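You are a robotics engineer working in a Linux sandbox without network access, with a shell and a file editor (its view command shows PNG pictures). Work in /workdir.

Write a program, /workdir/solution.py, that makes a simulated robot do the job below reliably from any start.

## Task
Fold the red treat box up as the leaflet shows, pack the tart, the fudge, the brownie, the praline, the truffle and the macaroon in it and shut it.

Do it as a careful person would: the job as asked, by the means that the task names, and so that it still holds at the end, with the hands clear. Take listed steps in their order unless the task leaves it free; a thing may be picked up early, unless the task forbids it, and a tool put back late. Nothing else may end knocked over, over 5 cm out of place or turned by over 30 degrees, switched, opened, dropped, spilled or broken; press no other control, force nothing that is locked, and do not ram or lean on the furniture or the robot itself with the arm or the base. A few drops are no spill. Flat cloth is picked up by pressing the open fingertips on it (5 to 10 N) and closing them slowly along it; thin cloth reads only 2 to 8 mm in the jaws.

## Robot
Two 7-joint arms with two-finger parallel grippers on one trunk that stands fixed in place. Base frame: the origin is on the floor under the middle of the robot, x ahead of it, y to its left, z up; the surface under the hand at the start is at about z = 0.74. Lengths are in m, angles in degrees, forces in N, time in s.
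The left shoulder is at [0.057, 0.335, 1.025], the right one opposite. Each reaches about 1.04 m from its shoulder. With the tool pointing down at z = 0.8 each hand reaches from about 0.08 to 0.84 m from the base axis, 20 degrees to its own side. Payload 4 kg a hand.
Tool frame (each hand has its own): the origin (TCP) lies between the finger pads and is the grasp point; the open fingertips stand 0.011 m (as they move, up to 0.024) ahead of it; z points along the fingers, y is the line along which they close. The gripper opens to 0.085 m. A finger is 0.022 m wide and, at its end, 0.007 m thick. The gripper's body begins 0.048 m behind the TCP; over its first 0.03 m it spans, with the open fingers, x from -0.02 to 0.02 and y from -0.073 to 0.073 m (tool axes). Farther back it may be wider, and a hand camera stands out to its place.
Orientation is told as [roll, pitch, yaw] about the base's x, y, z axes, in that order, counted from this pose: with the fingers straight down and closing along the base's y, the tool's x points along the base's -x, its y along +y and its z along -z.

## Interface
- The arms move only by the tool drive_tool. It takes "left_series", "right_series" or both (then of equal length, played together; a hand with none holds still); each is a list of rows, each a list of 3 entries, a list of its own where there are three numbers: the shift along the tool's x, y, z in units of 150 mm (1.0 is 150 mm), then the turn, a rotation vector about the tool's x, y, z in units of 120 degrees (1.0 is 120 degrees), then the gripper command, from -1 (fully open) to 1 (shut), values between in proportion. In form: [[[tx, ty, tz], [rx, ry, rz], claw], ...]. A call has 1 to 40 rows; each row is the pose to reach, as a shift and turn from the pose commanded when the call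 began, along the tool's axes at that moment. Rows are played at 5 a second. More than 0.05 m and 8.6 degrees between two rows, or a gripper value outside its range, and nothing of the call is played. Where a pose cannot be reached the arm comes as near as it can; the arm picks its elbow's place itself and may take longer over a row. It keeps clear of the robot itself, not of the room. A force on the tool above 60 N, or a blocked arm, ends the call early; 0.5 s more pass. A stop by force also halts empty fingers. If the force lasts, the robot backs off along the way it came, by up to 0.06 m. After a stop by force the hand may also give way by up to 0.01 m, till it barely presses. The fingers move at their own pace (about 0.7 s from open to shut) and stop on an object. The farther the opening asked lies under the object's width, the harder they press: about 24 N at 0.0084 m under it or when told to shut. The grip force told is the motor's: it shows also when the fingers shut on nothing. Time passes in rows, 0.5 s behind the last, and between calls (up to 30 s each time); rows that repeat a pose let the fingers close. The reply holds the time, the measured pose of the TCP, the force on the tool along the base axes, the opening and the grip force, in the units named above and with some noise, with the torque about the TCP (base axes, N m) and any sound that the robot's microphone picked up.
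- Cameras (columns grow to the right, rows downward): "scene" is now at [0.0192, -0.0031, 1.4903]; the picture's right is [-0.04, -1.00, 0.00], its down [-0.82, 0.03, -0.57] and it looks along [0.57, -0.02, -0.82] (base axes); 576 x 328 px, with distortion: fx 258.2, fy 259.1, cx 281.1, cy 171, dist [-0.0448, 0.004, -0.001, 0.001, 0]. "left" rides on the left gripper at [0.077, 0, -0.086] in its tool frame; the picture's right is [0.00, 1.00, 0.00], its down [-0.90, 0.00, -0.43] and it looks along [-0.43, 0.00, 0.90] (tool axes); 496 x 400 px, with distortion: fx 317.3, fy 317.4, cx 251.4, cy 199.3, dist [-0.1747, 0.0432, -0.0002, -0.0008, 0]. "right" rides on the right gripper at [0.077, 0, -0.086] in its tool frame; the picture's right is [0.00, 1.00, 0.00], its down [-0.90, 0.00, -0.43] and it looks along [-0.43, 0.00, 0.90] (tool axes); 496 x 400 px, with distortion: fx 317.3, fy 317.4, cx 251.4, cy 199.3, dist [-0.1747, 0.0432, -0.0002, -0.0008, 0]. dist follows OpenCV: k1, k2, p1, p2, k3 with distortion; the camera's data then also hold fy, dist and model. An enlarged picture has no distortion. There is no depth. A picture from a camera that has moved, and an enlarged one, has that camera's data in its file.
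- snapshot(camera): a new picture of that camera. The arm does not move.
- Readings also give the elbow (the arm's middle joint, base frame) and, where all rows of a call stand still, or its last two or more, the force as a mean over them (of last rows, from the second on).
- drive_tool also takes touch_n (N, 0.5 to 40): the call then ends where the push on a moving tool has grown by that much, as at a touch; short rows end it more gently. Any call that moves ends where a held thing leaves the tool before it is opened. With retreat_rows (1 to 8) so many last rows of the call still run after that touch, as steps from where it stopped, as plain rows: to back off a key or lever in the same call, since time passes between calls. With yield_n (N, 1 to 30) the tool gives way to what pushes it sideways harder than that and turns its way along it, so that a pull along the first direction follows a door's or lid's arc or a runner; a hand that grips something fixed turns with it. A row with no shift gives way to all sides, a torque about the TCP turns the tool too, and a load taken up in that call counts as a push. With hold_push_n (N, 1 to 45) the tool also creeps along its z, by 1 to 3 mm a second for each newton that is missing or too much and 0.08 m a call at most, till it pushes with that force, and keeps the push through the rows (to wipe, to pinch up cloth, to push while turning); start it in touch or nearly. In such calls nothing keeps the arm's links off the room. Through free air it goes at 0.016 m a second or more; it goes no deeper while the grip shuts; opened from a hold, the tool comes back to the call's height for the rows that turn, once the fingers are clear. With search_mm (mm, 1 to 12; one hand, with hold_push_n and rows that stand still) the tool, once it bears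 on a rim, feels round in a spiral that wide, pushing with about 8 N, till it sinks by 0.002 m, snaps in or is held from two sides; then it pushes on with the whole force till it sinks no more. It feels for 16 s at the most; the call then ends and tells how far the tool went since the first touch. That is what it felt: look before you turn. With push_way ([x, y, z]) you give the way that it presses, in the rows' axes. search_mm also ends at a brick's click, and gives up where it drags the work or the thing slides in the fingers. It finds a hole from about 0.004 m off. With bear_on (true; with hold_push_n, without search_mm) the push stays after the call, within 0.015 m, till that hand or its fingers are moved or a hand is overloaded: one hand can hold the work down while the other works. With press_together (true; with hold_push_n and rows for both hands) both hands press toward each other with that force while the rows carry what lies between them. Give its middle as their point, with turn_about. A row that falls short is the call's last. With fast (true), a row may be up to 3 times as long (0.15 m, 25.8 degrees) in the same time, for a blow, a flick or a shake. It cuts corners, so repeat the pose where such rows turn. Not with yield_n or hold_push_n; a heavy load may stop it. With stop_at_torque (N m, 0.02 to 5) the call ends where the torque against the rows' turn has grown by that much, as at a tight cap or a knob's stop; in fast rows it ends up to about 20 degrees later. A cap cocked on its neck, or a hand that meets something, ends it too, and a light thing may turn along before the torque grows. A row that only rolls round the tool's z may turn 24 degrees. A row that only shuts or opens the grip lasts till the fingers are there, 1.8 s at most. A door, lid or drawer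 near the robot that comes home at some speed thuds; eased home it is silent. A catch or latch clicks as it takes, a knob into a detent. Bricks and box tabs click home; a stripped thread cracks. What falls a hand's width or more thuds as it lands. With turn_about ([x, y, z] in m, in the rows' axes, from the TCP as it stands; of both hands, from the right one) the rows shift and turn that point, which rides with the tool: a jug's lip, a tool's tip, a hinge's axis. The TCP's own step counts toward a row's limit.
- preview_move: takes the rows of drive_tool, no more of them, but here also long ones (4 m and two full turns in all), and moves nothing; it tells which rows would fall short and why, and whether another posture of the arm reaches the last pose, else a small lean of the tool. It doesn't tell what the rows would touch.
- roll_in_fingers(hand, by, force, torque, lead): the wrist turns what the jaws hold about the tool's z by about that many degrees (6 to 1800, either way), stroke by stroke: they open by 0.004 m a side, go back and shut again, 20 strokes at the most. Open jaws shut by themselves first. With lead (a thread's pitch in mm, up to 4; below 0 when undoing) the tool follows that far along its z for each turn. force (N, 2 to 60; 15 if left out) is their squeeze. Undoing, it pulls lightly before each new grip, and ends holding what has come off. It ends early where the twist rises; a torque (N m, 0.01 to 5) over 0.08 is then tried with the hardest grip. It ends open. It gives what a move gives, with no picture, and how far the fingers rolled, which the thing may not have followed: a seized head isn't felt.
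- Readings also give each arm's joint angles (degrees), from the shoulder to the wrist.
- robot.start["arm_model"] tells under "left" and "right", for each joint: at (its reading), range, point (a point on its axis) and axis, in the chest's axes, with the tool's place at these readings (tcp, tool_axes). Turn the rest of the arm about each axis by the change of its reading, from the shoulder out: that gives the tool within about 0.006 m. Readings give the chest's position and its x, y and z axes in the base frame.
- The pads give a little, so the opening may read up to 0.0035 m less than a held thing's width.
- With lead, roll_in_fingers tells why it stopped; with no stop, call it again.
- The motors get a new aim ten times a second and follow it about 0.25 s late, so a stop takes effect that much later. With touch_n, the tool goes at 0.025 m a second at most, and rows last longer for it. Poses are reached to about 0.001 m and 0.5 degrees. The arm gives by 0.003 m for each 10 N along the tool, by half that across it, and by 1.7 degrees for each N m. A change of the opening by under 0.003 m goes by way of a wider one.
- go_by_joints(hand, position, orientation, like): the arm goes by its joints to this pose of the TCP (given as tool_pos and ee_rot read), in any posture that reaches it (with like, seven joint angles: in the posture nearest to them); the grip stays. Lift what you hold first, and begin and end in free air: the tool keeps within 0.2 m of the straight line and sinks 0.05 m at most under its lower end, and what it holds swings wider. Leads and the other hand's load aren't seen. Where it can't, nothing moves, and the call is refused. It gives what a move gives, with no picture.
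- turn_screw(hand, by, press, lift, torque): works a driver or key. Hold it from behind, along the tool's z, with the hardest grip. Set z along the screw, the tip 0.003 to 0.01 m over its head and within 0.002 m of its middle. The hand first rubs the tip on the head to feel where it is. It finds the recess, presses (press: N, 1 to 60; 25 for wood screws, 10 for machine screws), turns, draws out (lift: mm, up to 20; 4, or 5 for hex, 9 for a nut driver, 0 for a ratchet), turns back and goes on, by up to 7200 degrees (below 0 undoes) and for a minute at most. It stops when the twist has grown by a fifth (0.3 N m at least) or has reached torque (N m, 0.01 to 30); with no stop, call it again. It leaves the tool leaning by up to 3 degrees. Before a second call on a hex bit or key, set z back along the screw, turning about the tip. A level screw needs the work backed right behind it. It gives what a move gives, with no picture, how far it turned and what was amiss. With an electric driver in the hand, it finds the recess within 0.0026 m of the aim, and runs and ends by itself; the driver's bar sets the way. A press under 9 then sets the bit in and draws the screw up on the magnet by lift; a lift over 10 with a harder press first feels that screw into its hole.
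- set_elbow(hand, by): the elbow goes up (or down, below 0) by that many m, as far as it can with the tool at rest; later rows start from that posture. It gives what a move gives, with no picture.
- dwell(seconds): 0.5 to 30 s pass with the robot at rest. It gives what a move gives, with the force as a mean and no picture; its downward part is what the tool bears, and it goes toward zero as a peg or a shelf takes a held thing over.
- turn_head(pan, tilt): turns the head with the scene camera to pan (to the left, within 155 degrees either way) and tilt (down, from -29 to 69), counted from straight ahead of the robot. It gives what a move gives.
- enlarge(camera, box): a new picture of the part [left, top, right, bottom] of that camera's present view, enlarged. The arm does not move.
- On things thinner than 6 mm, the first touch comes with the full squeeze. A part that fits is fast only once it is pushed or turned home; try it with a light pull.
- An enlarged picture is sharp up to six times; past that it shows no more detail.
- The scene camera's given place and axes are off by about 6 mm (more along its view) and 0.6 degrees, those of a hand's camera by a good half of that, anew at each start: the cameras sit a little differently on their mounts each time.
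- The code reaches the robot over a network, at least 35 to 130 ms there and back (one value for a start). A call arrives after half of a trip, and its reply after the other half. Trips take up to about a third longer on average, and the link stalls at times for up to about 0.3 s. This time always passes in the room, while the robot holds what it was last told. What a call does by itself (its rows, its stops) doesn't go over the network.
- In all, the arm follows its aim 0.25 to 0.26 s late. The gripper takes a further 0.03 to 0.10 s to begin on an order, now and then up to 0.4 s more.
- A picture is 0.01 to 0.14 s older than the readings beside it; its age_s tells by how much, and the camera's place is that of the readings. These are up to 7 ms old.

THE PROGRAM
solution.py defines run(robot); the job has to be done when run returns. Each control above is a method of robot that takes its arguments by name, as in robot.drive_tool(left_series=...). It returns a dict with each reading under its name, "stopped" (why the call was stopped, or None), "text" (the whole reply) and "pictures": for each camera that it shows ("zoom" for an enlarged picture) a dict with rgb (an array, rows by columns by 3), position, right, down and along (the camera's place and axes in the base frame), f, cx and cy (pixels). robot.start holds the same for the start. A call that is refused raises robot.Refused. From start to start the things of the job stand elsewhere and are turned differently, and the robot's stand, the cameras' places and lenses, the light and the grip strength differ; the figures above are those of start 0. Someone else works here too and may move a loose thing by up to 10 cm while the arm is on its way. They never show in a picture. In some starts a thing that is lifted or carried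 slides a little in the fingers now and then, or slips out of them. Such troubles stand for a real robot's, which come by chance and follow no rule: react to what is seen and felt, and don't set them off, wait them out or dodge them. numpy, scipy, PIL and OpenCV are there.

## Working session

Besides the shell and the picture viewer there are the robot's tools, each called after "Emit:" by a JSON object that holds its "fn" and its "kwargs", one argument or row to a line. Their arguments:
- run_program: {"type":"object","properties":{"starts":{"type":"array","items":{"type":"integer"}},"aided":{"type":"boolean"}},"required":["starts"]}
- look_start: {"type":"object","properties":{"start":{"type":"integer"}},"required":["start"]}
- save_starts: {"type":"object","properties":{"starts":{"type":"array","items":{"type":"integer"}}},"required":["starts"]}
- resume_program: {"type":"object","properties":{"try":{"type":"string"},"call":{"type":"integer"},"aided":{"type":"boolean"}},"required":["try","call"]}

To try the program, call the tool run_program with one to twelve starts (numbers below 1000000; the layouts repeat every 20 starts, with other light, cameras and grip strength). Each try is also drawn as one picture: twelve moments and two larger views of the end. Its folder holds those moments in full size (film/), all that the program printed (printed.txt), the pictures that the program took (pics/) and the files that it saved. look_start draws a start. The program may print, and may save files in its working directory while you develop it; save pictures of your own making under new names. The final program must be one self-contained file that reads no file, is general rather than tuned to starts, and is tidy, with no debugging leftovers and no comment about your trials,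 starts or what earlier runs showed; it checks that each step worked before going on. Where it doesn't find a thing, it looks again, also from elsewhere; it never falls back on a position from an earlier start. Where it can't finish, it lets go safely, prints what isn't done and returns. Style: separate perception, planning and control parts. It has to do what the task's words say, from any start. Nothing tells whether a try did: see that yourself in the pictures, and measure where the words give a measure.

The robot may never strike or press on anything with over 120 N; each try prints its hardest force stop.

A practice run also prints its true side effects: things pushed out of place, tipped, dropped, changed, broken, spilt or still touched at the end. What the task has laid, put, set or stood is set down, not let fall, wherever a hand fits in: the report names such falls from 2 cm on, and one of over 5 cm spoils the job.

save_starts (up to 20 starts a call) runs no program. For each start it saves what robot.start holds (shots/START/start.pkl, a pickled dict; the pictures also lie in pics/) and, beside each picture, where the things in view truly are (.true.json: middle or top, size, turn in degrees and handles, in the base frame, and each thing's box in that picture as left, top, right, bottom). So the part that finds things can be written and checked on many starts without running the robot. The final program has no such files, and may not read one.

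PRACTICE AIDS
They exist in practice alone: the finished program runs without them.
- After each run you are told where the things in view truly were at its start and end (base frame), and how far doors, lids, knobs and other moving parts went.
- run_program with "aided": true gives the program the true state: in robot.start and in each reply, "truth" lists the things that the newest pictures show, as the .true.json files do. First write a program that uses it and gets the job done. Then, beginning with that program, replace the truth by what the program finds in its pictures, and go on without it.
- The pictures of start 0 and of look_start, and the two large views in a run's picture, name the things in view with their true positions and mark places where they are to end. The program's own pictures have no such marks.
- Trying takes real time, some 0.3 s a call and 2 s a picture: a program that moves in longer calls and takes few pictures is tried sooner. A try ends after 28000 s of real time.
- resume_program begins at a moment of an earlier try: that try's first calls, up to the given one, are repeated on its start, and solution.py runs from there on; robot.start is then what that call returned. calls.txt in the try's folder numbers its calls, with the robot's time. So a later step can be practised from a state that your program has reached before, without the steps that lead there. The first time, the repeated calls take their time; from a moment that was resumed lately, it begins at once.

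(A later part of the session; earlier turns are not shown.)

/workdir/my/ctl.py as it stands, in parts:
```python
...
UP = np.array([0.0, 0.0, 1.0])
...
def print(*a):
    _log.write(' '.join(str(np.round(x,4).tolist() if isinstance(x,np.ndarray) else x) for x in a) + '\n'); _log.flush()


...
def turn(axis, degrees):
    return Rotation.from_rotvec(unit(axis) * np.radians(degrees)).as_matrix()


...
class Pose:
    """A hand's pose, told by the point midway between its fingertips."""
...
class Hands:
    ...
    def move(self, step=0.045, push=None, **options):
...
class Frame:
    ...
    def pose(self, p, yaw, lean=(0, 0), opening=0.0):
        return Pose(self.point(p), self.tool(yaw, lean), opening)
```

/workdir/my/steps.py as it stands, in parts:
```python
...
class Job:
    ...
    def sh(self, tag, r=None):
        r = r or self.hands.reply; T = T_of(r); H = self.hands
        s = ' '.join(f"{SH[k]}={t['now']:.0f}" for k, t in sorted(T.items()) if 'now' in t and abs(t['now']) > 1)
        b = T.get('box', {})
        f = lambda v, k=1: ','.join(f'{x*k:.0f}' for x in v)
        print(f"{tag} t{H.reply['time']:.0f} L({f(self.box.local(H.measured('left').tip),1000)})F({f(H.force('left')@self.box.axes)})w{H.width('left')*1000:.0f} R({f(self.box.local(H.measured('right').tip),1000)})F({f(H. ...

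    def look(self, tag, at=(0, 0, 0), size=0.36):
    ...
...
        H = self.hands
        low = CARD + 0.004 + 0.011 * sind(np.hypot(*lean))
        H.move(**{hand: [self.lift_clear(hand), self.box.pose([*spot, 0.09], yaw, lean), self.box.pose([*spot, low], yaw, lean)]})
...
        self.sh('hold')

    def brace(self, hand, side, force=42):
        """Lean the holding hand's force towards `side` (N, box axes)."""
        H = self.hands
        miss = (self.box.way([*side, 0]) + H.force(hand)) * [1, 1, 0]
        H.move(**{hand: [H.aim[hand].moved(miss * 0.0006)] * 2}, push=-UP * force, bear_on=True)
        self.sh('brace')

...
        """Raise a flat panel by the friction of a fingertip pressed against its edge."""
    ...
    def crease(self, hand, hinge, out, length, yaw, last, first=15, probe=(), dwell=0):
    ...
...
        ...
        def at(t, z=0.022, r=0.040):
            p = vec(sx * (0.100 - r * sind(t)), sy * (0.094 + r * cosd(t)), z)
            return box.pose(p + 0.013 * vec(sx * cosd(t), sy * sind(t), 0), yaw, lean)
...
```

```bash
cd /workdir && ls my runs && cat my/ctl.py
```

```text
my:
blank.png
ctl.py
e1.py
e2.py
e3.py
e4.py
e5.py
geo.py
lib.py
m1.png
m2.png
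mk.sh
p.sh
r1.py
steps.py
t1.py
t2.py
v.py

runs:
002_start1
003_start17
004_start17
005_start17
006_start17
007_start17
008_start17
009_start17
010_start17
011_start17
012_start17
013_start17
014_start17
015_start17
import numpy as np
from scipy.spatial.transform import Rotation

UP = np.array([0.0, 0.0, 1.0])
TOOL_DOWN = np.diag([-1.0, 1.0, -1.0])
MAX_OPENING = 0.085
SHOULDER = {"left": np.array([0.057, 0.335, 1.025]), "right": np.array([0.057, -0.335, 1.025])}
_log = open('log.txt', 'w')
def print(*a):
    _log.write(' '.join(str(np.round(x,4).tolist() if isinstance(x,np.ndarray) else x) for x in a) + '\n'); _log.flush()


def vec(*v):
    return np.array(v, float)


def unit(v):
    return np.asarray(v, float) / np.linalg.norm(v)


def turn(axis, degrees):
    return Rotation.from_rotvec(unit(axis) * np.radians(degrees)).as_matrix()


def cosd(a):
    return np.cos(np.radians(a))


def sind(a):
    return np.sin(np.radians(a))


def tip_reach(opening):
    """How far the fingertips stand ahead of the TCP."""
    return float(np.interp(opening, [0, 0.02, 0.04, 0.06, 0.075, 0.085], [0.024, 0.0236, 0.0222, 0.0188, 0.0148, 0.011]))


class Failure(Exception):
    pass


class Pose:
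    """A hand's pose, told by the point midway between its fingertips."""

    def __init__(self, tip, axes, opening=0.0):
        self.tip, self.axes, self.opening = np.asarray(tip, float), axes, opening

    @property
    def tcp(self):
        return self.tip - self.axes[:, 2] * tip_reach(self.opening)

    def moved(self, shift):
        return Pose(self.tip + shift, self.axes, self.opening)

    def opened(self, opening):
        return Pose(self.tip, self.axes, opening)


class Hands:
    def __init__(self, robot):
        self.robot, self.reply = robot, robot.start
        self.aim = {}
        for hand in SHOULDER:
            w = self.width(hand)
            self.aim[hand] = self.measured(hand, 0.0 if w < 0.012 else min(w, MAX_OPENING))

    def width(self, hand):
        return self.reply[hand + "_gripper_width"]

    def force(self, hand):
        return np.array(self.reply[hand + "_force"])

    def measured(self, hand, opening=None):
        opening = self.aim[hand].opening if opening is None else opening
        axes = Rotation.from_euler("xyz", self.reply[hand + "_ee_rot"], degrees=True).as_matrix() @ TOOL_DOWN
        return Pose(np.array(self.reply[hand + "_tool_pos"]) + axes[:, 2] * tip_reach(opening), axes, opening)

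    def _steps(self, hand, way, step):
        a, out = self.aim[hand], []
        for b in way:
            spin = Rotation.from_matrix(a.axes.T @ b.axes).as_rotvec()
            length = max(np.linalg.norm(b.tip - a.tip), np.linalg.norm(b.tcp - a.tcp))
            pure_roll = length < 1e-4 and np.hypot(spin[0], spin[1]) < 1e-4
            n = max(1, int(np.ceil(max(length / step, np.degrees(np.linalg.norm(spin)) / (22 if pure_roll else 8.3)) - 1e-9)))
            for t in np.arange(1, n + 1) / n:
                out.append(Pose(a.tip + (b.tip - a.tip) * t, a.axes @ Rotation.from_rotvec(spin * t).as_matrix(),
                                a.opening + (b.opening - a.opening) * t))
            a = b
        return out

    def _rows(self, hand, poses):
        a = self.aim[hand]
        return [[(a.axes.T @ (p.tcp - a.tcp) / 0.15).tolist(),
                 (np.degrees(Rotation.from_matrix(a.axes.T @ p.axes).as_rotvec()) / 120).tolist(),
                 float(np.clip(1 - 2 * p.opening / MAX_OPENING, -1, 1))] for p in poses]

    def move(self, step=0.045, push=None, **options):
        ways = {h: self._steps(h, options.pop(h), step) for h in SHOULDER if h in options}
        count = max(map(len, ways.values()))
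        ways = {h: w + w[-1:] * (count - len(w)) for h, w in ways.items()}
        if push is not None:
            options.update(hold_push_n=float(np.linalg.norm(push)),
                           push_way=(self.aim[next(iter(ways))].axes.T @ unit(push)).tolist())
        for i in range(0, count, 40):
            part = {h: w[i:i + 40] for h, w in ways.items()}
            self.reply = self.robot.drive_tool(**{h + "_series": self._rows(h, w) for h, w in part.items()}, **options)
            stopped = self.reply["stopped"]
            extra = [l for l in self.reply['text'].split('\n') if not l.startswith(('time', 'left', 'right', 'chest', 'head', 'stopped in row'))]
            if extra: print('NOTE', extra)
            for h, w in part.items():
                self.aim[h] = w[-1]
                if stopped or push is not None:
                    self.aim[h] = self.measured(h)
            if stopped:
                if "touch_n" not in options:
                    raise Failure(stopped)
                return True
            for h in part:
                if np.linalg.norm(self.measured(h).tip - self.aim[h].tip) > 0.015:
                    print(self.reply['text'])
                    raise Failure("the %s hand fell short" % h)
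        return False


class Frame:
    """The box's place: origin under the middle of its floor, y towards its front wall."""

    def __init__(self, origin, yaw):
        self.origin, self.yaw, self.axes = np.asarray(origin, float), yaw, turn(UP, yaw)

    def point(self, p):
        return self.origin + self.axes @ np.asarray(p, float)

    def way(self, d):
        return self.axes @ np.asarray(d, float)

    def local(self, p):
        return (np.asarray(p, float) - self.origin) @ self.axes

    def tool(self, yaw, lean=(0, 0)):
        """Tool axes: fingers down, turned by yaw, the wrist leaning by so many degrees towards the box's x and y."""
        tilt = Rotation.from_rotvec(np.radians([-lean[1], lean[0], 0])).as_matrix()
        return self.axes @ tilt @ turn(UP, yaw) @ TOOL_DOWN

    def pose(self, p, yaw, lean=(0, 0), opening=0.0):
        return Pose(self.point(p), self.tool(yaw, lean), opening)
```

```bash
cd /workdir && cat my/steps.py my/r1.py my/mk.sh my/p.sh my/v.py && cat runs/015_start17/calls.txt && sh my/p.sh
```

```text
CARD = 0.003
HALF_FINGER = 0.011
def T_of(r): return {t['name'].replace('red treat box ','').replace('red treat ',''):t for t in r['truth']}
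SH={'right side':'rs','left side':'ls','right front ear':'rfe','left front ear':'lfe','right back ear':'rbe','left back ear':'lbe','front wall':'fw','wall top':'wt','inner wall':'iw','back wall':'bw','lid':'lid','right lid wing':'rw','left lid wing':'lw','lid flap':'flap'}
class Job:
    def __init__(self, robot):
        self.robot, self.hands = robot, Hands(robot)
        self.locate()

    def locate(self, r=None):
        T = T_of(r or self.hands.reply)
        b = T['box']; yaw = (b['yaw']) % 360 - 180
        self.box = Frame([b['centre'][0], b['centre'][1], 0.74], yaw)
        self.box = Frame(self.box.point([0, -0.0015, 0]), yaw)

    def sh(self, tag, r=None):
        r = r or self.hands.reply; T = T_of(r); H = self.hands
        s = ' '.join(f"{SH[k]}={t['now']:.0f}" for k, t in sorted(T.items()) if 'now' in t and abs(t['now']) > 1)
        b = T.get('box', {})
        f = lambda v, k=1: ','.join(f'{x*k:.0f}' for x in v)
        print(f"{tag} t{H.reply['time']:.0f} L({f(self.box.local(H.measured('left').tip),1000)})F({f(H.force('left')@self.box.axes)})w{H.width('left')*1000:.0f} R({f(self.box.local(H.measured('right').tip),1000)})F({f(H.force('right')@self.box.axes)})w{H.width('right')*1000:.0f} | {s} | box({f(self.box.local(b['centre'])+[0,-0.0015,0],1000) if b else ''}) {b.get('yaw')} {b.get('tilt')}")

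    def look(self, tag, at=(0, 0, 0), size=0.36):
        c = self.robot.start['pictures'].get('scene') if False else None
        if not hasattr(self, 'cam'): self.cam = self.robot.snapshot(camera='scene')['pictures']['scene']
        c = self.cam; d = self.box.point(at) - c['position']; z = d @ c['along']
        u, v = c['cx'] + c['f'] * (d @ c['right']) / z, c['cy'] + c['f'] * (d @ c['down']) / z
        w = c['f'] * size / z / 2; h = w * 0.57
        r = self.robot.enlarge(camera='scene', box=[int(u - w * 1.3), int(v - h * 1.3), int(u + w * 1.3), int(min(327, v + h * 1.3))])
        self.sh('LOOK ' + tag, r)

    def lift_clear(self, hand, z=0.09):
        a = self.hands.aim[hand]
        return a.moved(UP * max(0, self.box.origin[2] + z - a.tip[2]))

    def hold(self, hand, spot, yaw, lean, force=42):
        H = self.hands
        low = CARD + 0.004 + 0.011 * sind(np.hypot(*lean))
        H.move(**{hand: [self.lift_clear(hand), self.box.pose([*spot, 0.09], yaw, lean), self.box.pose([*spot, low], yaw, lean)]})
        H.move(**{hand: [H.aim[hand]] * 5}, push=-UP * force, bear_on=True)
        self.sh('hold')

    def brace(self, hand, side, force=42):
        """Lean the holding hand's force towards `side` (N, box axes)."""
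        H = self.hands
        miss = (self.box.way([*side, 0]) + H.force(hand)) * [1, 1, 0]
        H.move(**{hand: [H.aim[hand].moved(miss * 0.0006)] * 2}, push=-UP * force, bear_on=True)
        self.sh('brace')

    def pry(self, hand, hinge, out, length, yaw, push=15, top=40):
        """Raise a flat panel by the friction of a fingertip pressed against its edge."""
        H, box = self.hands, self.box
        hinge, out = vec(*hinge, 0), vec(*out, 0)
        start = hinge + out * (length + HALF_FINGER + 0.006)
        H.move(**{hand: [self.lift_clear(hand), box.pose(start + UP * 0.09, yaw), box.pose(start + UP * 0.005, yaw)]})
        H.move(**{hand: [H.aim[hand].moved(-UP * 0.011)]}, touch_n=2.0)
        table = H.aim[hand].tip[2]
        H.move(**{hand: [H.aim[hand].moved(-UP * d) for d in (0.0005, 0.001, 0.001, 0.001, 0.001, 0.001)]}, push=-box.way(out) * push)
        self.sh(f'press {1000*(H.aim[hand].tip[2]-table):.1f}')
        a = H.aim[hand]
        slack = UP * max(0.0, H.force(hand)[2]) * 0.0003
        arc = [a.moved(slack + box.way(out * length * (cosd(t) - 1) + UP * length * sind(t))) for t in np.linspace(0, top, 7)]
        H.move(**{hand: arc}, push=-box.way(out * cosd(top / 3) + UP * sind(top / 3)) * push)
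        self.sh('arc')
        self.locate()

    def fold_point(self, hinge, out, length, t):
        r = length - 0.013
        x, z = (length * cosd(t), max(0.001, length * sind(t) - 0.013)) if t < 90 else (r * cosd(t), r * sind(t))
        return hinge + out * (x + HALF_FINGER + CARD / 2 * sind(t)) + UP * (z - CARD / 2 * min(0, cosd(t)))

    def crease(self, hand, hinge, out, length, yaw, last, first=15, probe=(), dwell=0):
        H, box = self.hands, self.box
        hinge, out = vec(*hinge, CARD / 2), vec(*out, 0)
        clear = length + HALF_FINGER + 0.004
        a = box.local(H.aim[hand].tip)
        back = a + out * (clear - (a - hinge) @ out) - UP * 0.018
        way = [box.pose(back, yaw), box.pose(hinge + out * clear + UP * 0.012, yaw), box.pose(hinge + out * clear + UP * 0.001, yaw)]
        H.move(**{hand: way}); self.sh('under')
        way = [box.pose(self.fold_point(hinge, out, length, t), yaw) for t in np.linspace(first, last, 10)]
        H.move(**{hand: way}); self.sh('over')
        for t in probe:
            H.move(**{hand: [box.pose(self.fold_point(hinge, out, length, t), yaw)] * 3}); self.sh(f'over {t}')
            if np.linalg.norm(H.force(hand)) > 28: break
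        if dwell: H.reply = self.robot.dwell(seconds=dwell); self.sh('dwell')
        H.move(**{hand: way[-1:-5:-1] + [box.pose(hinge + out * 0.035 + UP * 0.05, yaw), box.pose(hinge + out * 0.04 + UP * 0.075, yaw)]}); self.sh('back')
        self.locate()

    def ear(self, hand, sx, sy, yaw, lean=(0, 0), last=165, dwell=0):
        H, box = self.hands, self.box
        def at(t, z=0.022, r=0.040):
            p = vec(sx * (0.100 - r * sind(t)), sy * (0.094 + r * cosd(t)), z)
            return box.pose(p + 0.013 * vec(sx * cosd(t), sy * sind(t), 0), yaw, lean)
        H.move(**{hand: [self.lift_clear(hand), at(-30, 0.09), at(-30)]}); 
        H.move(**{hand: [at(t) for t in np.linspace(-30, last, 11)[1:]] + [at(last)] * (dwell * 5)}); self.sh(f'ear')
        H.move(**{hand: [at(t) for t in (140, 110, 80, 50)] + [at(50, 0.09)]}); self.sh('ear back')
        self.locate()
def run(robot):
    J = Job(robot); H = J.hands
    H.move(**{h: [Pose(H.aim[h].tip, turn(UP, a if h == 'left' else -a) @ H.aim[h].axes, 0.085) for a in (90, 180)] for h in ('left', 'right')})
    H.move(right=[J.box.pose([-0.165, 0, 0.12], 180)], left=[J.box.pose([0, 0.1, 0.12], 180, (-10, 22))])
    J.hold('left', (0, 0.06), 180, (-10, 22))
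    for sx in (-1, 1):
        J.brace('left', (6 * sx, 0))
        J.pry('right', (sx * 0.0915, 0.0), (sx, 0), 0.0545, 180)
        J.crease('right', (sx * 0.0915, -0.04), (sx, 0), 0.0545, 180, 137, dwell=22 if sx<0 else 8)
    J.look('sides')
    for sx in (1, -1):
        J.ear('right', sx, -1, 180, dwell=0 if sx>0 else 3)
    J.look('back ears')
#!/bin/bash
cat /workdir/my/ctl.py /workdir/my/steps.py "$@" > /workdir/solution.py; python3 -m py_compile /workdir/solution.py
#!/bin/bash
d=$(ls -d /workdir/runs/* | sort | tail -1); echo $d; date
f=$(find $d -name log.txt | head -1)
cut -c1-${1:-260} $f | grep -v "^left_\|^right_\|^chest\|^head\|^time:"
import sys,glob
from PIL import Image
d=sorted(glob.glob('/workdir/runs/*'))[-1]
fs=sorted(f for f in glob.glob(d+'/pics/*.png') if not f.split('/')[-1].startswith('000'))
if len(sys.argv)>1 and sys.argv[1]=='z': fs=[f for f in fs if 'scene' not in f]; sys.argv.pop(1)
if len(sys.argv)>1: fs=[fs[int(i)] for i in sys.argv[1:]]
ims=[Image.open(f) for f in fs]; n=len(ims); c=min(n,3 if n>4 else 2)
w=max(i.size[0] for i in ims); h=max(i.size[1] for i in ims)
W=Image.new('RGB',(w*c,h*((n+c-1)//c)))
for i,im in enumerate(ims): W.paste(im,((i%c)*w,(i//c)*h))
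W.save('/workdir/my/m1.png'); print([f.split('/')[-1] for f in fs])
1 5.6 s drive_tool
2 8.1 s drive_tool
3 9.7 s drive_tool
4 11.3 s drive_tool
5 12.3 s drive_tool
6 13.7 s drive_tool
7 14.9 s drive_tool
8 16.7 s drive_tool
9 18.7 s drive_tool
10 19.8 s drive_tool
/workdir/runs/015_start17
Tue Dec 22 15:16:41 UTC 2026
hold t11 L(1,60,5)F(-9,9,34)w0 R(-166,0,120)F(-0,-1,0)w0 |  | box(1,-1,1) -180.0 0
brace t12 L(1,60,5)F(3,-1,35)w0 R(-166,0,120)F(-0,0,1)w0 |  | box(1,-1,1) -180.0 0
press 0.2 t17 L(1,60,5)F(2,-0,40)w0 R(-156,1,0)F(-15,1,7)w0 |  | box(1,-1,1) -180.0 0
arc t19 L(2,60,5)F(2,1,41)w0 R(-143,-0,35)F(-13,-1,5)w0 | rs=39 | box(2,-1,1) -179.0 0
NOTE ['stops so far: 1, the hardest at 60 N']
```

View /workdir/start0/pics/000_scene.png

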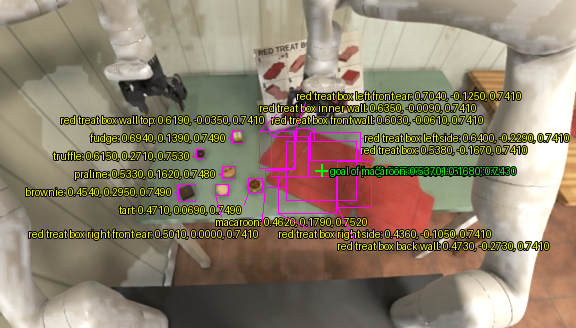

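View /workdir/my/blank.png

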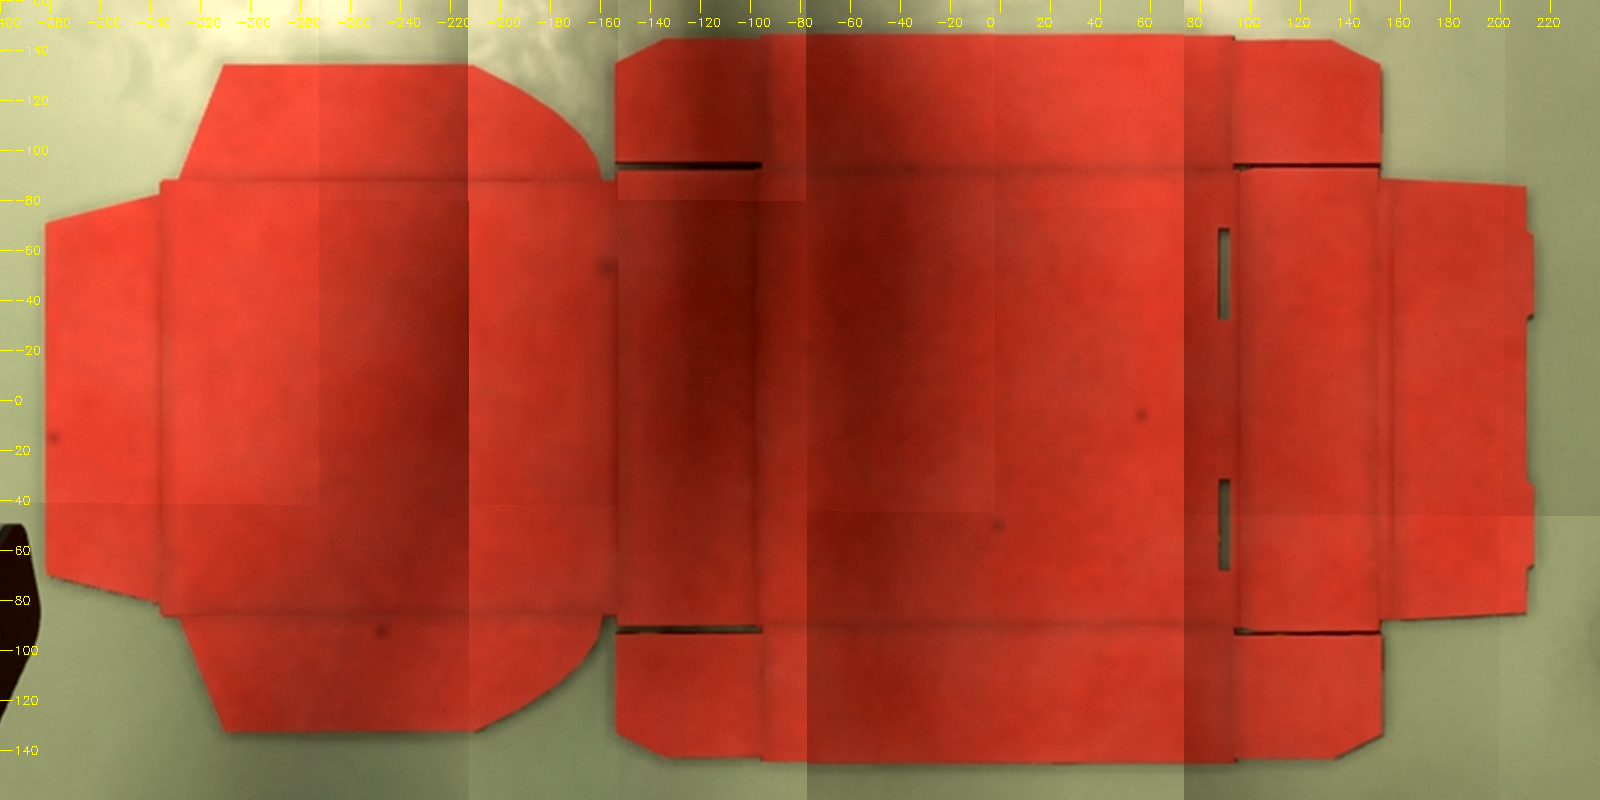

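```bash
cd /workdir && ls runs/002_start1/pics runs/003_start17/pics; ls runs/015_start17; cat runs/015_start17/printed.txt | tail -30; cat my/geo.py; nproc; free -g
```

```text
runs/002_start1/pics:
000_left.json
000_left.png
000_right.json
000_right.png
000_scene.json
000_scene.png
002_scene.json
002_scene.png
003_zoom.json
003_zoom.png
004_zoom.json
004_zoom.png
005_zoom.json
005_zoom.png
006_zoom.json
006_zoom.png
007_zoom.json
007_zoom.png
008_zoom.json
008_zoom.png

runs/003_start17/pics:
000_left.json
000_left.png
000_right.json
000_right.png
000_scene.json
000_scene.png
003_right.json
003_right.png
004_zoom.json
004_zoom.png
005_zoom.json
005_zoom.png
006_zoom.json
006_zoom.png
007_zoom.json
007_zoom.png
010_right.json
010_right.png
011_zoom.json
011_zoom.png
012_zoom.json
012_zoom.png
013_zoom.json
013_zoom.png
014_zoom.json
014_zoom.png
016_right.json
016_right.png
017_zoom.json
017_zoom.png
018_zoom.json
018_zoom.png
019_zoom.json
019_zoom.png
020_zoom.json
020_zoom.png
022_right.json
022_right.png
023_zoom.json
023_zoom.png
024_zoom.json
024_zoom.png
025_zoom.json
025_zoom.png
026_zoom.json
026_zoom.png
calls.txt
film
film.png
log.txt
pics
printed.txt
solution.py
Traceback (most recent call last):
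  File "solution.py", line 252, in run
    J.crease('right', (sx * 0.0915, -0.04), (sx, 0), 0.0545, 180, 137, dwell=22 if sx<0 else 8)
    ~~~~~~~~^^^^^^^^^^^^^^^^^^^^^^^^^^^^^^^^^^^^^^^^^^^^^^^^^^^^^^^^^^^^^^^^^^^^^^^^^^^^^^^^^^^
  File "solution.py", line 225, in crease
    H.move(**{hand: way}); self.sh('under')
    ~~~~~~^^^^^^^^^^^^^^^
  File "solution.py", line 116, in move
    raise Failure(stopped)
<run_path>.Failure: stopped in row 3 (left hand): the force on the tool passed its limit at 60 N (the readings are from after the stop); the commanded pose is now the measured one
import numpy as np, json, cv2
from PIL import Image
def load(path):
    c=json.load(open(path+'.json')); c['rgb']=np.array(Image.open(path+'.png').convert('RGB'))
    return c
def project(c,P):
    P=np.asarray(P,float)-np.array(c['position'])
    x=P@np.array(c['right']); y=P@np.array(c['down']); z=P@np.array(c['along'])
    z=np.where(z<1e-3,np.nan,z)
    x=x/z;y=y/z
    if c.get('dist') is not None:
        k1,k2,p1,p2,k3=c['dist']; r2=x*x+y*y; f=1+k1*r2+k2*r2*r2+k3*r2**3
        x,y=x*f+2*p1*x*y+p2*(r2+2*x*x),y*f+p1*(r2+2*y*y)+2*p2*x*y
    return np.stack([c['f']*x+c['cx'],c.get('fy',c['f'])*y+c['cy']],-1)
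def ortho(c,o,ex,ey,xr,yr,res):
    xs=np.arange(xr[0],xr[1],res); ys=np.arange(yr[0],yr[1],res)
    P=np.array(o)+xs[None,:,None]*np.array(ex)+ys[:,None,None]*np.array(ey)
    uv=np.nan_to_num(project(c,P),nan=-10).astype(np.float32)
    im=cv2.remap(c['rgb'],uv[...,0],uv[...,1],cv2.INTER_CUBIC)
    H,W=c['rgb'].shape[:2]
    ok=(uv[...,0]>1)&(uv[...,0]<W-2)&(uv[...,1]>1)&(uv[...,1]<H-2)
    return im,ok
2
               total        used        free      shared  buff/cache   available
Mem:               3           0           3           0           0           3
Swap:              0           0           0
```

```bash
cd /workdir && python3 -c "
from PIL import Image
import glob
fs=sorted(glob.glob('runs/002_start1/pics/*zoom.png'))
ims=[Image.open(f) for f in fs]
print([i.size for i in ims])
w=max(i.size[0] for i in ims); h=max(i.size[1] for i in ims)
W=Image.new('RGB',(w*3,h*2))
for i,im in enumerate(ims): W.paste(im,((i%3)*w,(i//3)*h))
W.save('my/m2.png')
"; ls runs/015_start17 runs/015_start17/film
```

```text
[(576, 326), (576, 326), (576, 326), (576, 326), (576, 326), (576, 326)]
runs/015_start17:
calls.txt
film
film.png
log.txt
pics
printed.txt
solution.py

runs/015_start17/film:
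00_0s.png
01_0s.png
02_6s.png
03_6s.png
04_6s.png
05_11s.png
06_11s.png
07_17s.png
08_17s.png
09_17s.png
10_20s.png
11_20s.png
```

View /workdir/my/m2.png

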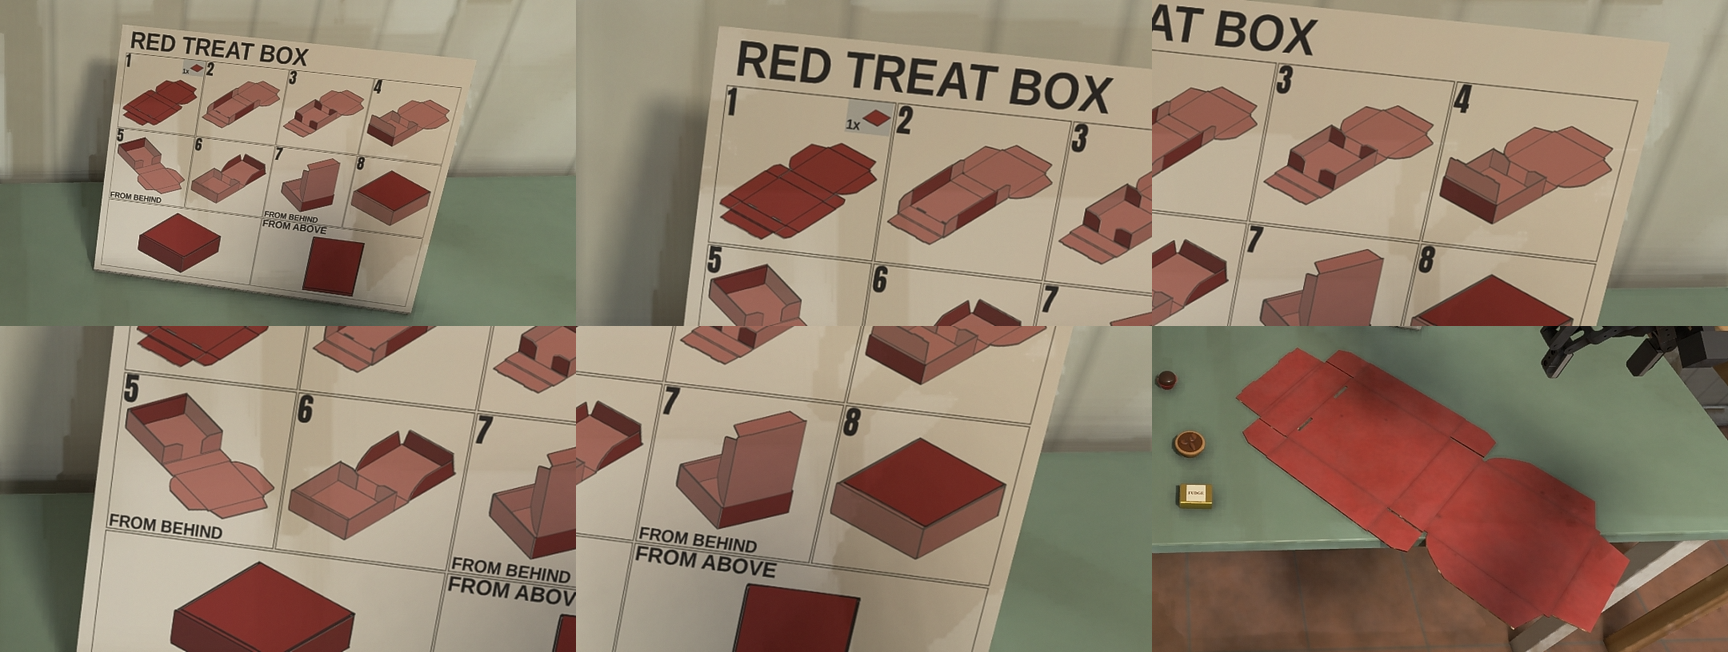

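```bash
cd /workdir && python3 - <<'E'
s=open('my/steps.py').read()
s=s.replace("force=42","force=36")
s=s.replace("""        back = a + out * (clear - (a - hinge) @ out) - UP * 0.018
        way = [box.pose(back, yaw), box.pose(hinge + out * clear + UP * 0.012, yaw), box.pose(hinge + out * clear + UP * 0.001, yaw)]""",
"""        back = a + out * (clear + 0.004 - (a - hinge) @ out)
        way = [box.pose((a + back) / 2, yaw), box.pose(back, yaw), box.pose(back, yaw), box.pose(hinge + out * (clear + 0.004) + UP * 0.012, yaw), box.pose(hinge + out * clear + UP * 0.001, yaw)]""")
s=s.replace("def at(t, z=0.022, r=0.040):","def at(t, z=low, r=0.040):").replace("last=165, dwell=0):","last=165, dwell=0, low=0.010):")
s=s.replace("""for t in np.linspace(-30, last, 11)[1:]] + [at(last)] * (dwell * 5)}); self.sh(f'ear')""","""for t in np.linspace(-30, last, 11)[1:]]}); self.sh(f'ear')
        if dwell: H.reply = self.robot.dwell(seconds=dwell); self.sh('dwell')""")
open('my/steps.py','w').write(s)
E
cat > my/r1.py <<'E'
def run(robot):
    J = Job(robot); H = J.hands
    H.move(**{h: [Pose(H.aim[h].tip, turn(UP, a if h == 'left' else -a) @ H.aim[h].axes, 0.085) for a in (90, 180)] for h in ('left', 'right')})
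    H.move(right=[J.box.pose([-0.165, 0, 0.12], 180)], left=[J.box.pose([0, 0.1, 0.12], 180, (-10, 22))])
    J.hold('left', (0, 0.06), 180, (-10, 22))
    for sx in (-1, 1):
        J.brace('left', (6 * sx, 0))
        J.pry('right', (sx * 0.0915, 0.0), (sx, 0), 0.0545, 180)
        J.crease('right', (sx * 0.0915, -0.04), (sx, 0), 0.0545, 180, 139, dwell=30 if sx<0 else 14)
    J.look('sides')
    for sx in (1, -1):
        J.ear('right', sx, -1, 180, dwell=0 if sx>0 else 5)
    J.look('back ears')
E
my/mk.sh my/r1.py
```

```text
(no output)
```

Emit:
{"fn": "run_program", "kwargs": {
  "starts": [17],
  "aided": true
}}

```text
start 17: the program crashed; ended at 97 s after 29 calls; force stops 0; side effects: treats is still touched; treats right back ear is still touched; treats right side is still touched; picture: runs/016_start17/film.png
truly, at the start (base frame, m): red treat box middle [0.527, -0.206, 0.741], turned -180.0 degrees; tart middle [0.404, 0.087, 0.749], turned 153.0 degrees; red treat box inside top [0.527, -0.208, 0.743], turned -180.0 degrees; fudge middle [0.56, 0.177, 0.749], turned -145.0 degrees; brownie middle [0.401, 0.225, 0.749], turned -163.0 degrees; praline middle [0.539, 0.277, 0.748], turned 130.0 degrees; truffle middle [0.619, 0.058, 0.753], turned -115.0 degrees; macaroon middle [0.625, 0.31, 0.752], turned 7.0 degrees; red treat box front wall middle [0.527, -0.082, 0.741], turned to -0.0 degrees (shut 90.0, open 0.0); red treat box wall top middle [0.527, -0.051, 0.741], turned to -0.0 degrees (shut 90.0, open 0.0); red treat box right side middle [0.408, -0.207, 0.741], turned to 0.0 degrees (shut 90.0, open 0.0); red treat box right front ear middle [0.408, -0.084, 0.741], turned to -0.0 degrees (shut 90.0, open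 0.0); red treat box left side middle [0.647, -0.206, 0.741], turned to 0.0 degrees (shut 90.0, open 0.0); red treat box inner wall middle [0.526, -0.021, 0.741], turned to -0.0 degrees (shut 90.0, open 0.0); red treat box left front ear middle [0.646, -0.083, 0.741], turned to -0.0 degrees (shut 90.0, open 0.0); red treat box back wall middle [0.528, -0.331, 0.741], turned to -0.0 degrees (shut 90.0, open 0.0)
truly, at the end (base frame, m): red treat box middle [0.547, -0.171, 0.741], turned -177.0 degrees; tart middle [0.404, 0.087, 0.749], turned 153.0 degrees; fudge middle [0.56, 0.177, 0.749], turned -145.0 degrees; brownie middle [0.401, 0.225, 0.749], turned -163.0 degrees; praline middle [0.539, 0.277, 0.748], turned 130.0 degrees; truffle middle [0.62, 0.059, 0.753], turned -114.0 degrees; macaroon middle [0.625, 0.31, 0.752], turned 7.0 degrees; red treat box right back ear middle [0.48, -0.292, 0.768], turned to 34.0 degrees (shut 90.0, open 0.0); red treat box front wall middle [0.54, -0.046, 0.742], turned to 1.0 degrees (shut 90.0, open 0.0); red treat box right side middle [0.458, -0.176, 0.769], turned to 93.3 degrees (shut 90.0, open 0.0); red treat box back wall middle [0.554, -0.295, 0.741], turned to 0.1 degrees (shut 90.0, open 0.0); red treat box right front ear middle [0.45, -0.053, 0.769], turned to -0.8 degrees (shut 90.0, open 0.0); red treat box wall top middle [0.539, -0.016, 0.742], turned to -0.1 degrees (shut 90.0, open 0.0); red treat box left side middle [0.65, -0.165, 0.767], turned to 65.2 degrees (shut 90.0, open 0.0); red treat box left front ear middle [0.643, -0.043, 0.766], turned to 0.0 degrees (shut 90.0, open 0.0); red treat box inner wall middle [0.537, 0.015, 0.743], turned to -0.0 degrees (shut 90.0, open 0.0)
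truly, parts that move: red treat box front wall turns from 90 (shut) to 0 (open) degrees: -0 at the start, -0 to 1 on the way, 1 at the end; red treat box wall top turns from 90 (shut) to 0 (open) degrees: -0 at the start, -0.1 to -0 on the way, -0.1 at the end; red treat box right side turns from 90 (shut) to 0 (open) degrees: 0 at the start, 0 to 138.2 on the way, 93.3 at the end; red treat box right front ear turns from 90 (shut) to 0 (open) degrees: -0 at the start, -7.2 to -0 on the way, -0.8 at the end; red treat box left side turns from 90 (shut) to 0 (open) degrees: 0 at the start, 0 to 131.4 on the way, 65.2 at the end; red treat box inner wall turns from 90 (shut) to 0 (open) degrees: -0 at the start, -0 to -0 on the way, -0 at the end; red treat box left front ear turns from 90 (shut) to 0 (open) degrees: -0 at the start, -0 to -0 on the way, 0 at the end; red treat box back wall turns from 90 (shut) to 0 (open) degrees: -0 at the start, -0 to 0.1 on the way, 0.1 at the end
Traceback (most recent call last):
  File "solution.py", line 256, in run
    J.ear('right', sx, -1, 180, dwell=0 if sx>0 else 5)
    ~~~~~^^^^^^^^^^^^^^^^^^^^^^^^^^^^^^^^^^^^^^^^^^^^^^
  File "solution.py", line 241, in ear
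    H.move(**{hand: [at(t) for t in np.linspace(-30, last, 11)[1:]]}); self.sh(f'ear')
    ~~~~~~^^^^^^^^^^^^^^^^^^^^^^^^^^^^^^^^^^^^^^^^^^^^^^^^^^^^^^^^^^^
  File "solution.py", line 121, in move
    raise Failure("the %s hand fell short" % h)
<run_path>.Failure: the right hand fell short
```

```bash
cd /workdir && sh my/p.sh; python3 my/v.py z
```

```text
/workdir/runs/016_start17
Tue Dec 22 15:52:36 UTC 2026
hold t11 L(1,60,5)F(-8,8,32)w0 R(-166,-0,120)F(-0,-1,0)w0 |  | box(1,-1,1) -180.0 0
brace t12 L(1,60,5)F(4,-1,30)w0 R(-166,-0,120)F(-0,0,1)w0 |  | box(1,-1,1) -180.0 0
press 0.2 t17 L(1,60,5)F(2,-1,35)w0 R(-157,1,0)F(-15,1,7)w0 |  | box(1,-1,1) -180.0 0
arc t19 L(2,60,5)F(4,-0,34)w0 R(-142,-1,36)F(-12,-1,4)w0 | rs=40 | box(2,-1,1) -179.0 0
under t20 L(1,61,5)F(4,1,35)w0 R(-156,-38,3)F(-5,2,1)w0 | rs=10 | box(1,-0,1) -179.0 0
over t23 L(2,61,5)F(4,0,34)w0 R(-68,-40,32)F(-7,1,4)w0 | rbe=-4 rfe=-4 rs=137 | box(2,1,1) -178.0 0
dwell t54 L(2,61,5)F(4,1,35)w0 R(-67,-40,31)F(-4,-0,3)w0 | rbe=-7 rfe=-7 rs=138 | box(3,1,1) -178.0 0
back t56 L(2,61,5)F(3,1,36)w0 R(-123,-39,77)F(-1,-0,0)w0 | rs=82 | box(3,1,1) -178.0 0
brace t57 L(-0,60,5)F(-3,4,38)w0 R(-126,-37,77)F(0,0,0)w0 | rs=82 | box(0,-0,1) -178.0 0
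press 11.0 t63 L(-1,60,5)F(-2,2,37)w0 R(157,0,5)F(14,0,-1)w0 | ls=4 rs=82 | box(-1,-1,1) -178.0 0
arc t65 L(-1,60,5)F(-4,3,38)w0 R(131,1,34)F(-1,0,-3)w0 | ls=16 rs=82 | box(-2,-1,1) -178.0 0
under t66 L(1,61,5)F(-3,4,37)w0 R(162,-42,4)F(-0,0,-0)w0 | ls=16 rs=82 | box(0,-0,1) -178.0 0
over t69 L(1,61,5)F(-4,3,37)w0 R(76,-41,35)F(2,-0,2)w0 | ls=131 rs=82 | box(0,-0,1) -178.0 0
dwell t84 L(1,60,5)F(-3,3,37)w0 R(76,-41,34)F(2,-0,3)w0 | ls=131 rs=82 | box(0,-0,1) -178.0 0
back t85 L(1,60,5)F(-3,2,36)w0 R(133,-42,77)F(-0,-0,-1)w0 | ls=78 rs=82 | box(0,-0,1) -178.0 0
LOOK sides t85 L(1,60,5)F(-3,2,36)w0 R(133,-42,77)F(-0,-0,-1)w0 | ls=78 rs=82 | box(0,-0,1) -178.0 0
ear t90 L(1,62,5)F(-3,4,36)w0 R(78,-61,12)F(-3,-2,2)w0 | lbe=172 ls=66 rs=82 | box(0,1,1) -179.0 0
ear back t92 L(1,62,5)F(-5,4,39)w0 R(79,-130,92)F(1,0,0)w0 | lbe=88 ls=65 rs=82 | box(0,1,1) -179.0 0
right joints allow a turn about the tool's z of: [220.0, -250.0]
['032_zoom.png']
```

```bash
cd /workdir && tail -22 runs/016_start17/log.txt | cut -c1-400; cat runs/016_start17/calls.txt | tr '\n' ';'
```

```text
time: 96.5
left_tool_pos: [0.5327, -0.1242, 0.7665]
left_ee_rot: [22.8, 10.9, -177.2]
left_force: [2.7, 15.2, 36.5]
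left_still pressing with: 36
left_wrist_torque: [0.11, 0.18, -0.07]
left_gripper_width: 0.0001
left_grip_force: 19.4
left_joint angles: [65.0, 59.7, 47.0, 89.2, -82.1, 46.4, 18.5]
left_elbow: [0.2194, 0.001, 1.2312]
right_tool_pos: [0.4572, -0.2854, 0.7799]
right_ee_rot: [0.0, 0.6, 179.4]
right_force: [-4.1, -30.8, 15.1]
right_wrist_torque: [0.42, 0.01, -0.18]
right_gripper_width: 0.0
right_grip_force: 18.4
right_joint angles: [7.2, 36.0, 1.3, 115.6, -1.6, 27.9, -5.4]
right_elbow: [0.3072, -0.3014, 1.3641]
right joints allow a turn about the tool's z of: [220.0, -250.0]
chest position: [-0.0009, -0.0001, 1.0247]
chest axes: [[1.0, 0.0, 0.0009], [0.0, 1.0, 0.0001], [-0.0009, -0.0001, 1.0]]
head pan, tilt: [4.9, 55.5]
1 5.6 s drive_tool;2 8.2 s drive_tool;3 9.7 s drive_tool;4 11.3 s drive_tool;5 12.3 s drive_tool;6 13.7 s drive_tool;7 14.9 s drive_tool;8 16.7 s drive_tool;9 18.7 s drive_tool;10 20.4 s drive_tool;11 23.0 s drive_tool;12 53.6 s dwell;13 56.2 s drive_tool;14 57.1 s drive_tool;15 59.9 s drive_tool;16 60.9 s drive_tool;17 62.7 s drive_tool;18 64.7 s drive_tool;19 66.5 s drive_tool;20 69.1 s drive_tool;21 83.7 s dwell;22 85.4 s drive_tool;23 85.5 s snapshot;24 85.6 s enlarge;25 87.3 s drive_tool;26 89.9 s drive_tool;27 91.7 s drive_tool;28 93.9 s drive_tool;29 96.5 s drive_tool;
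```

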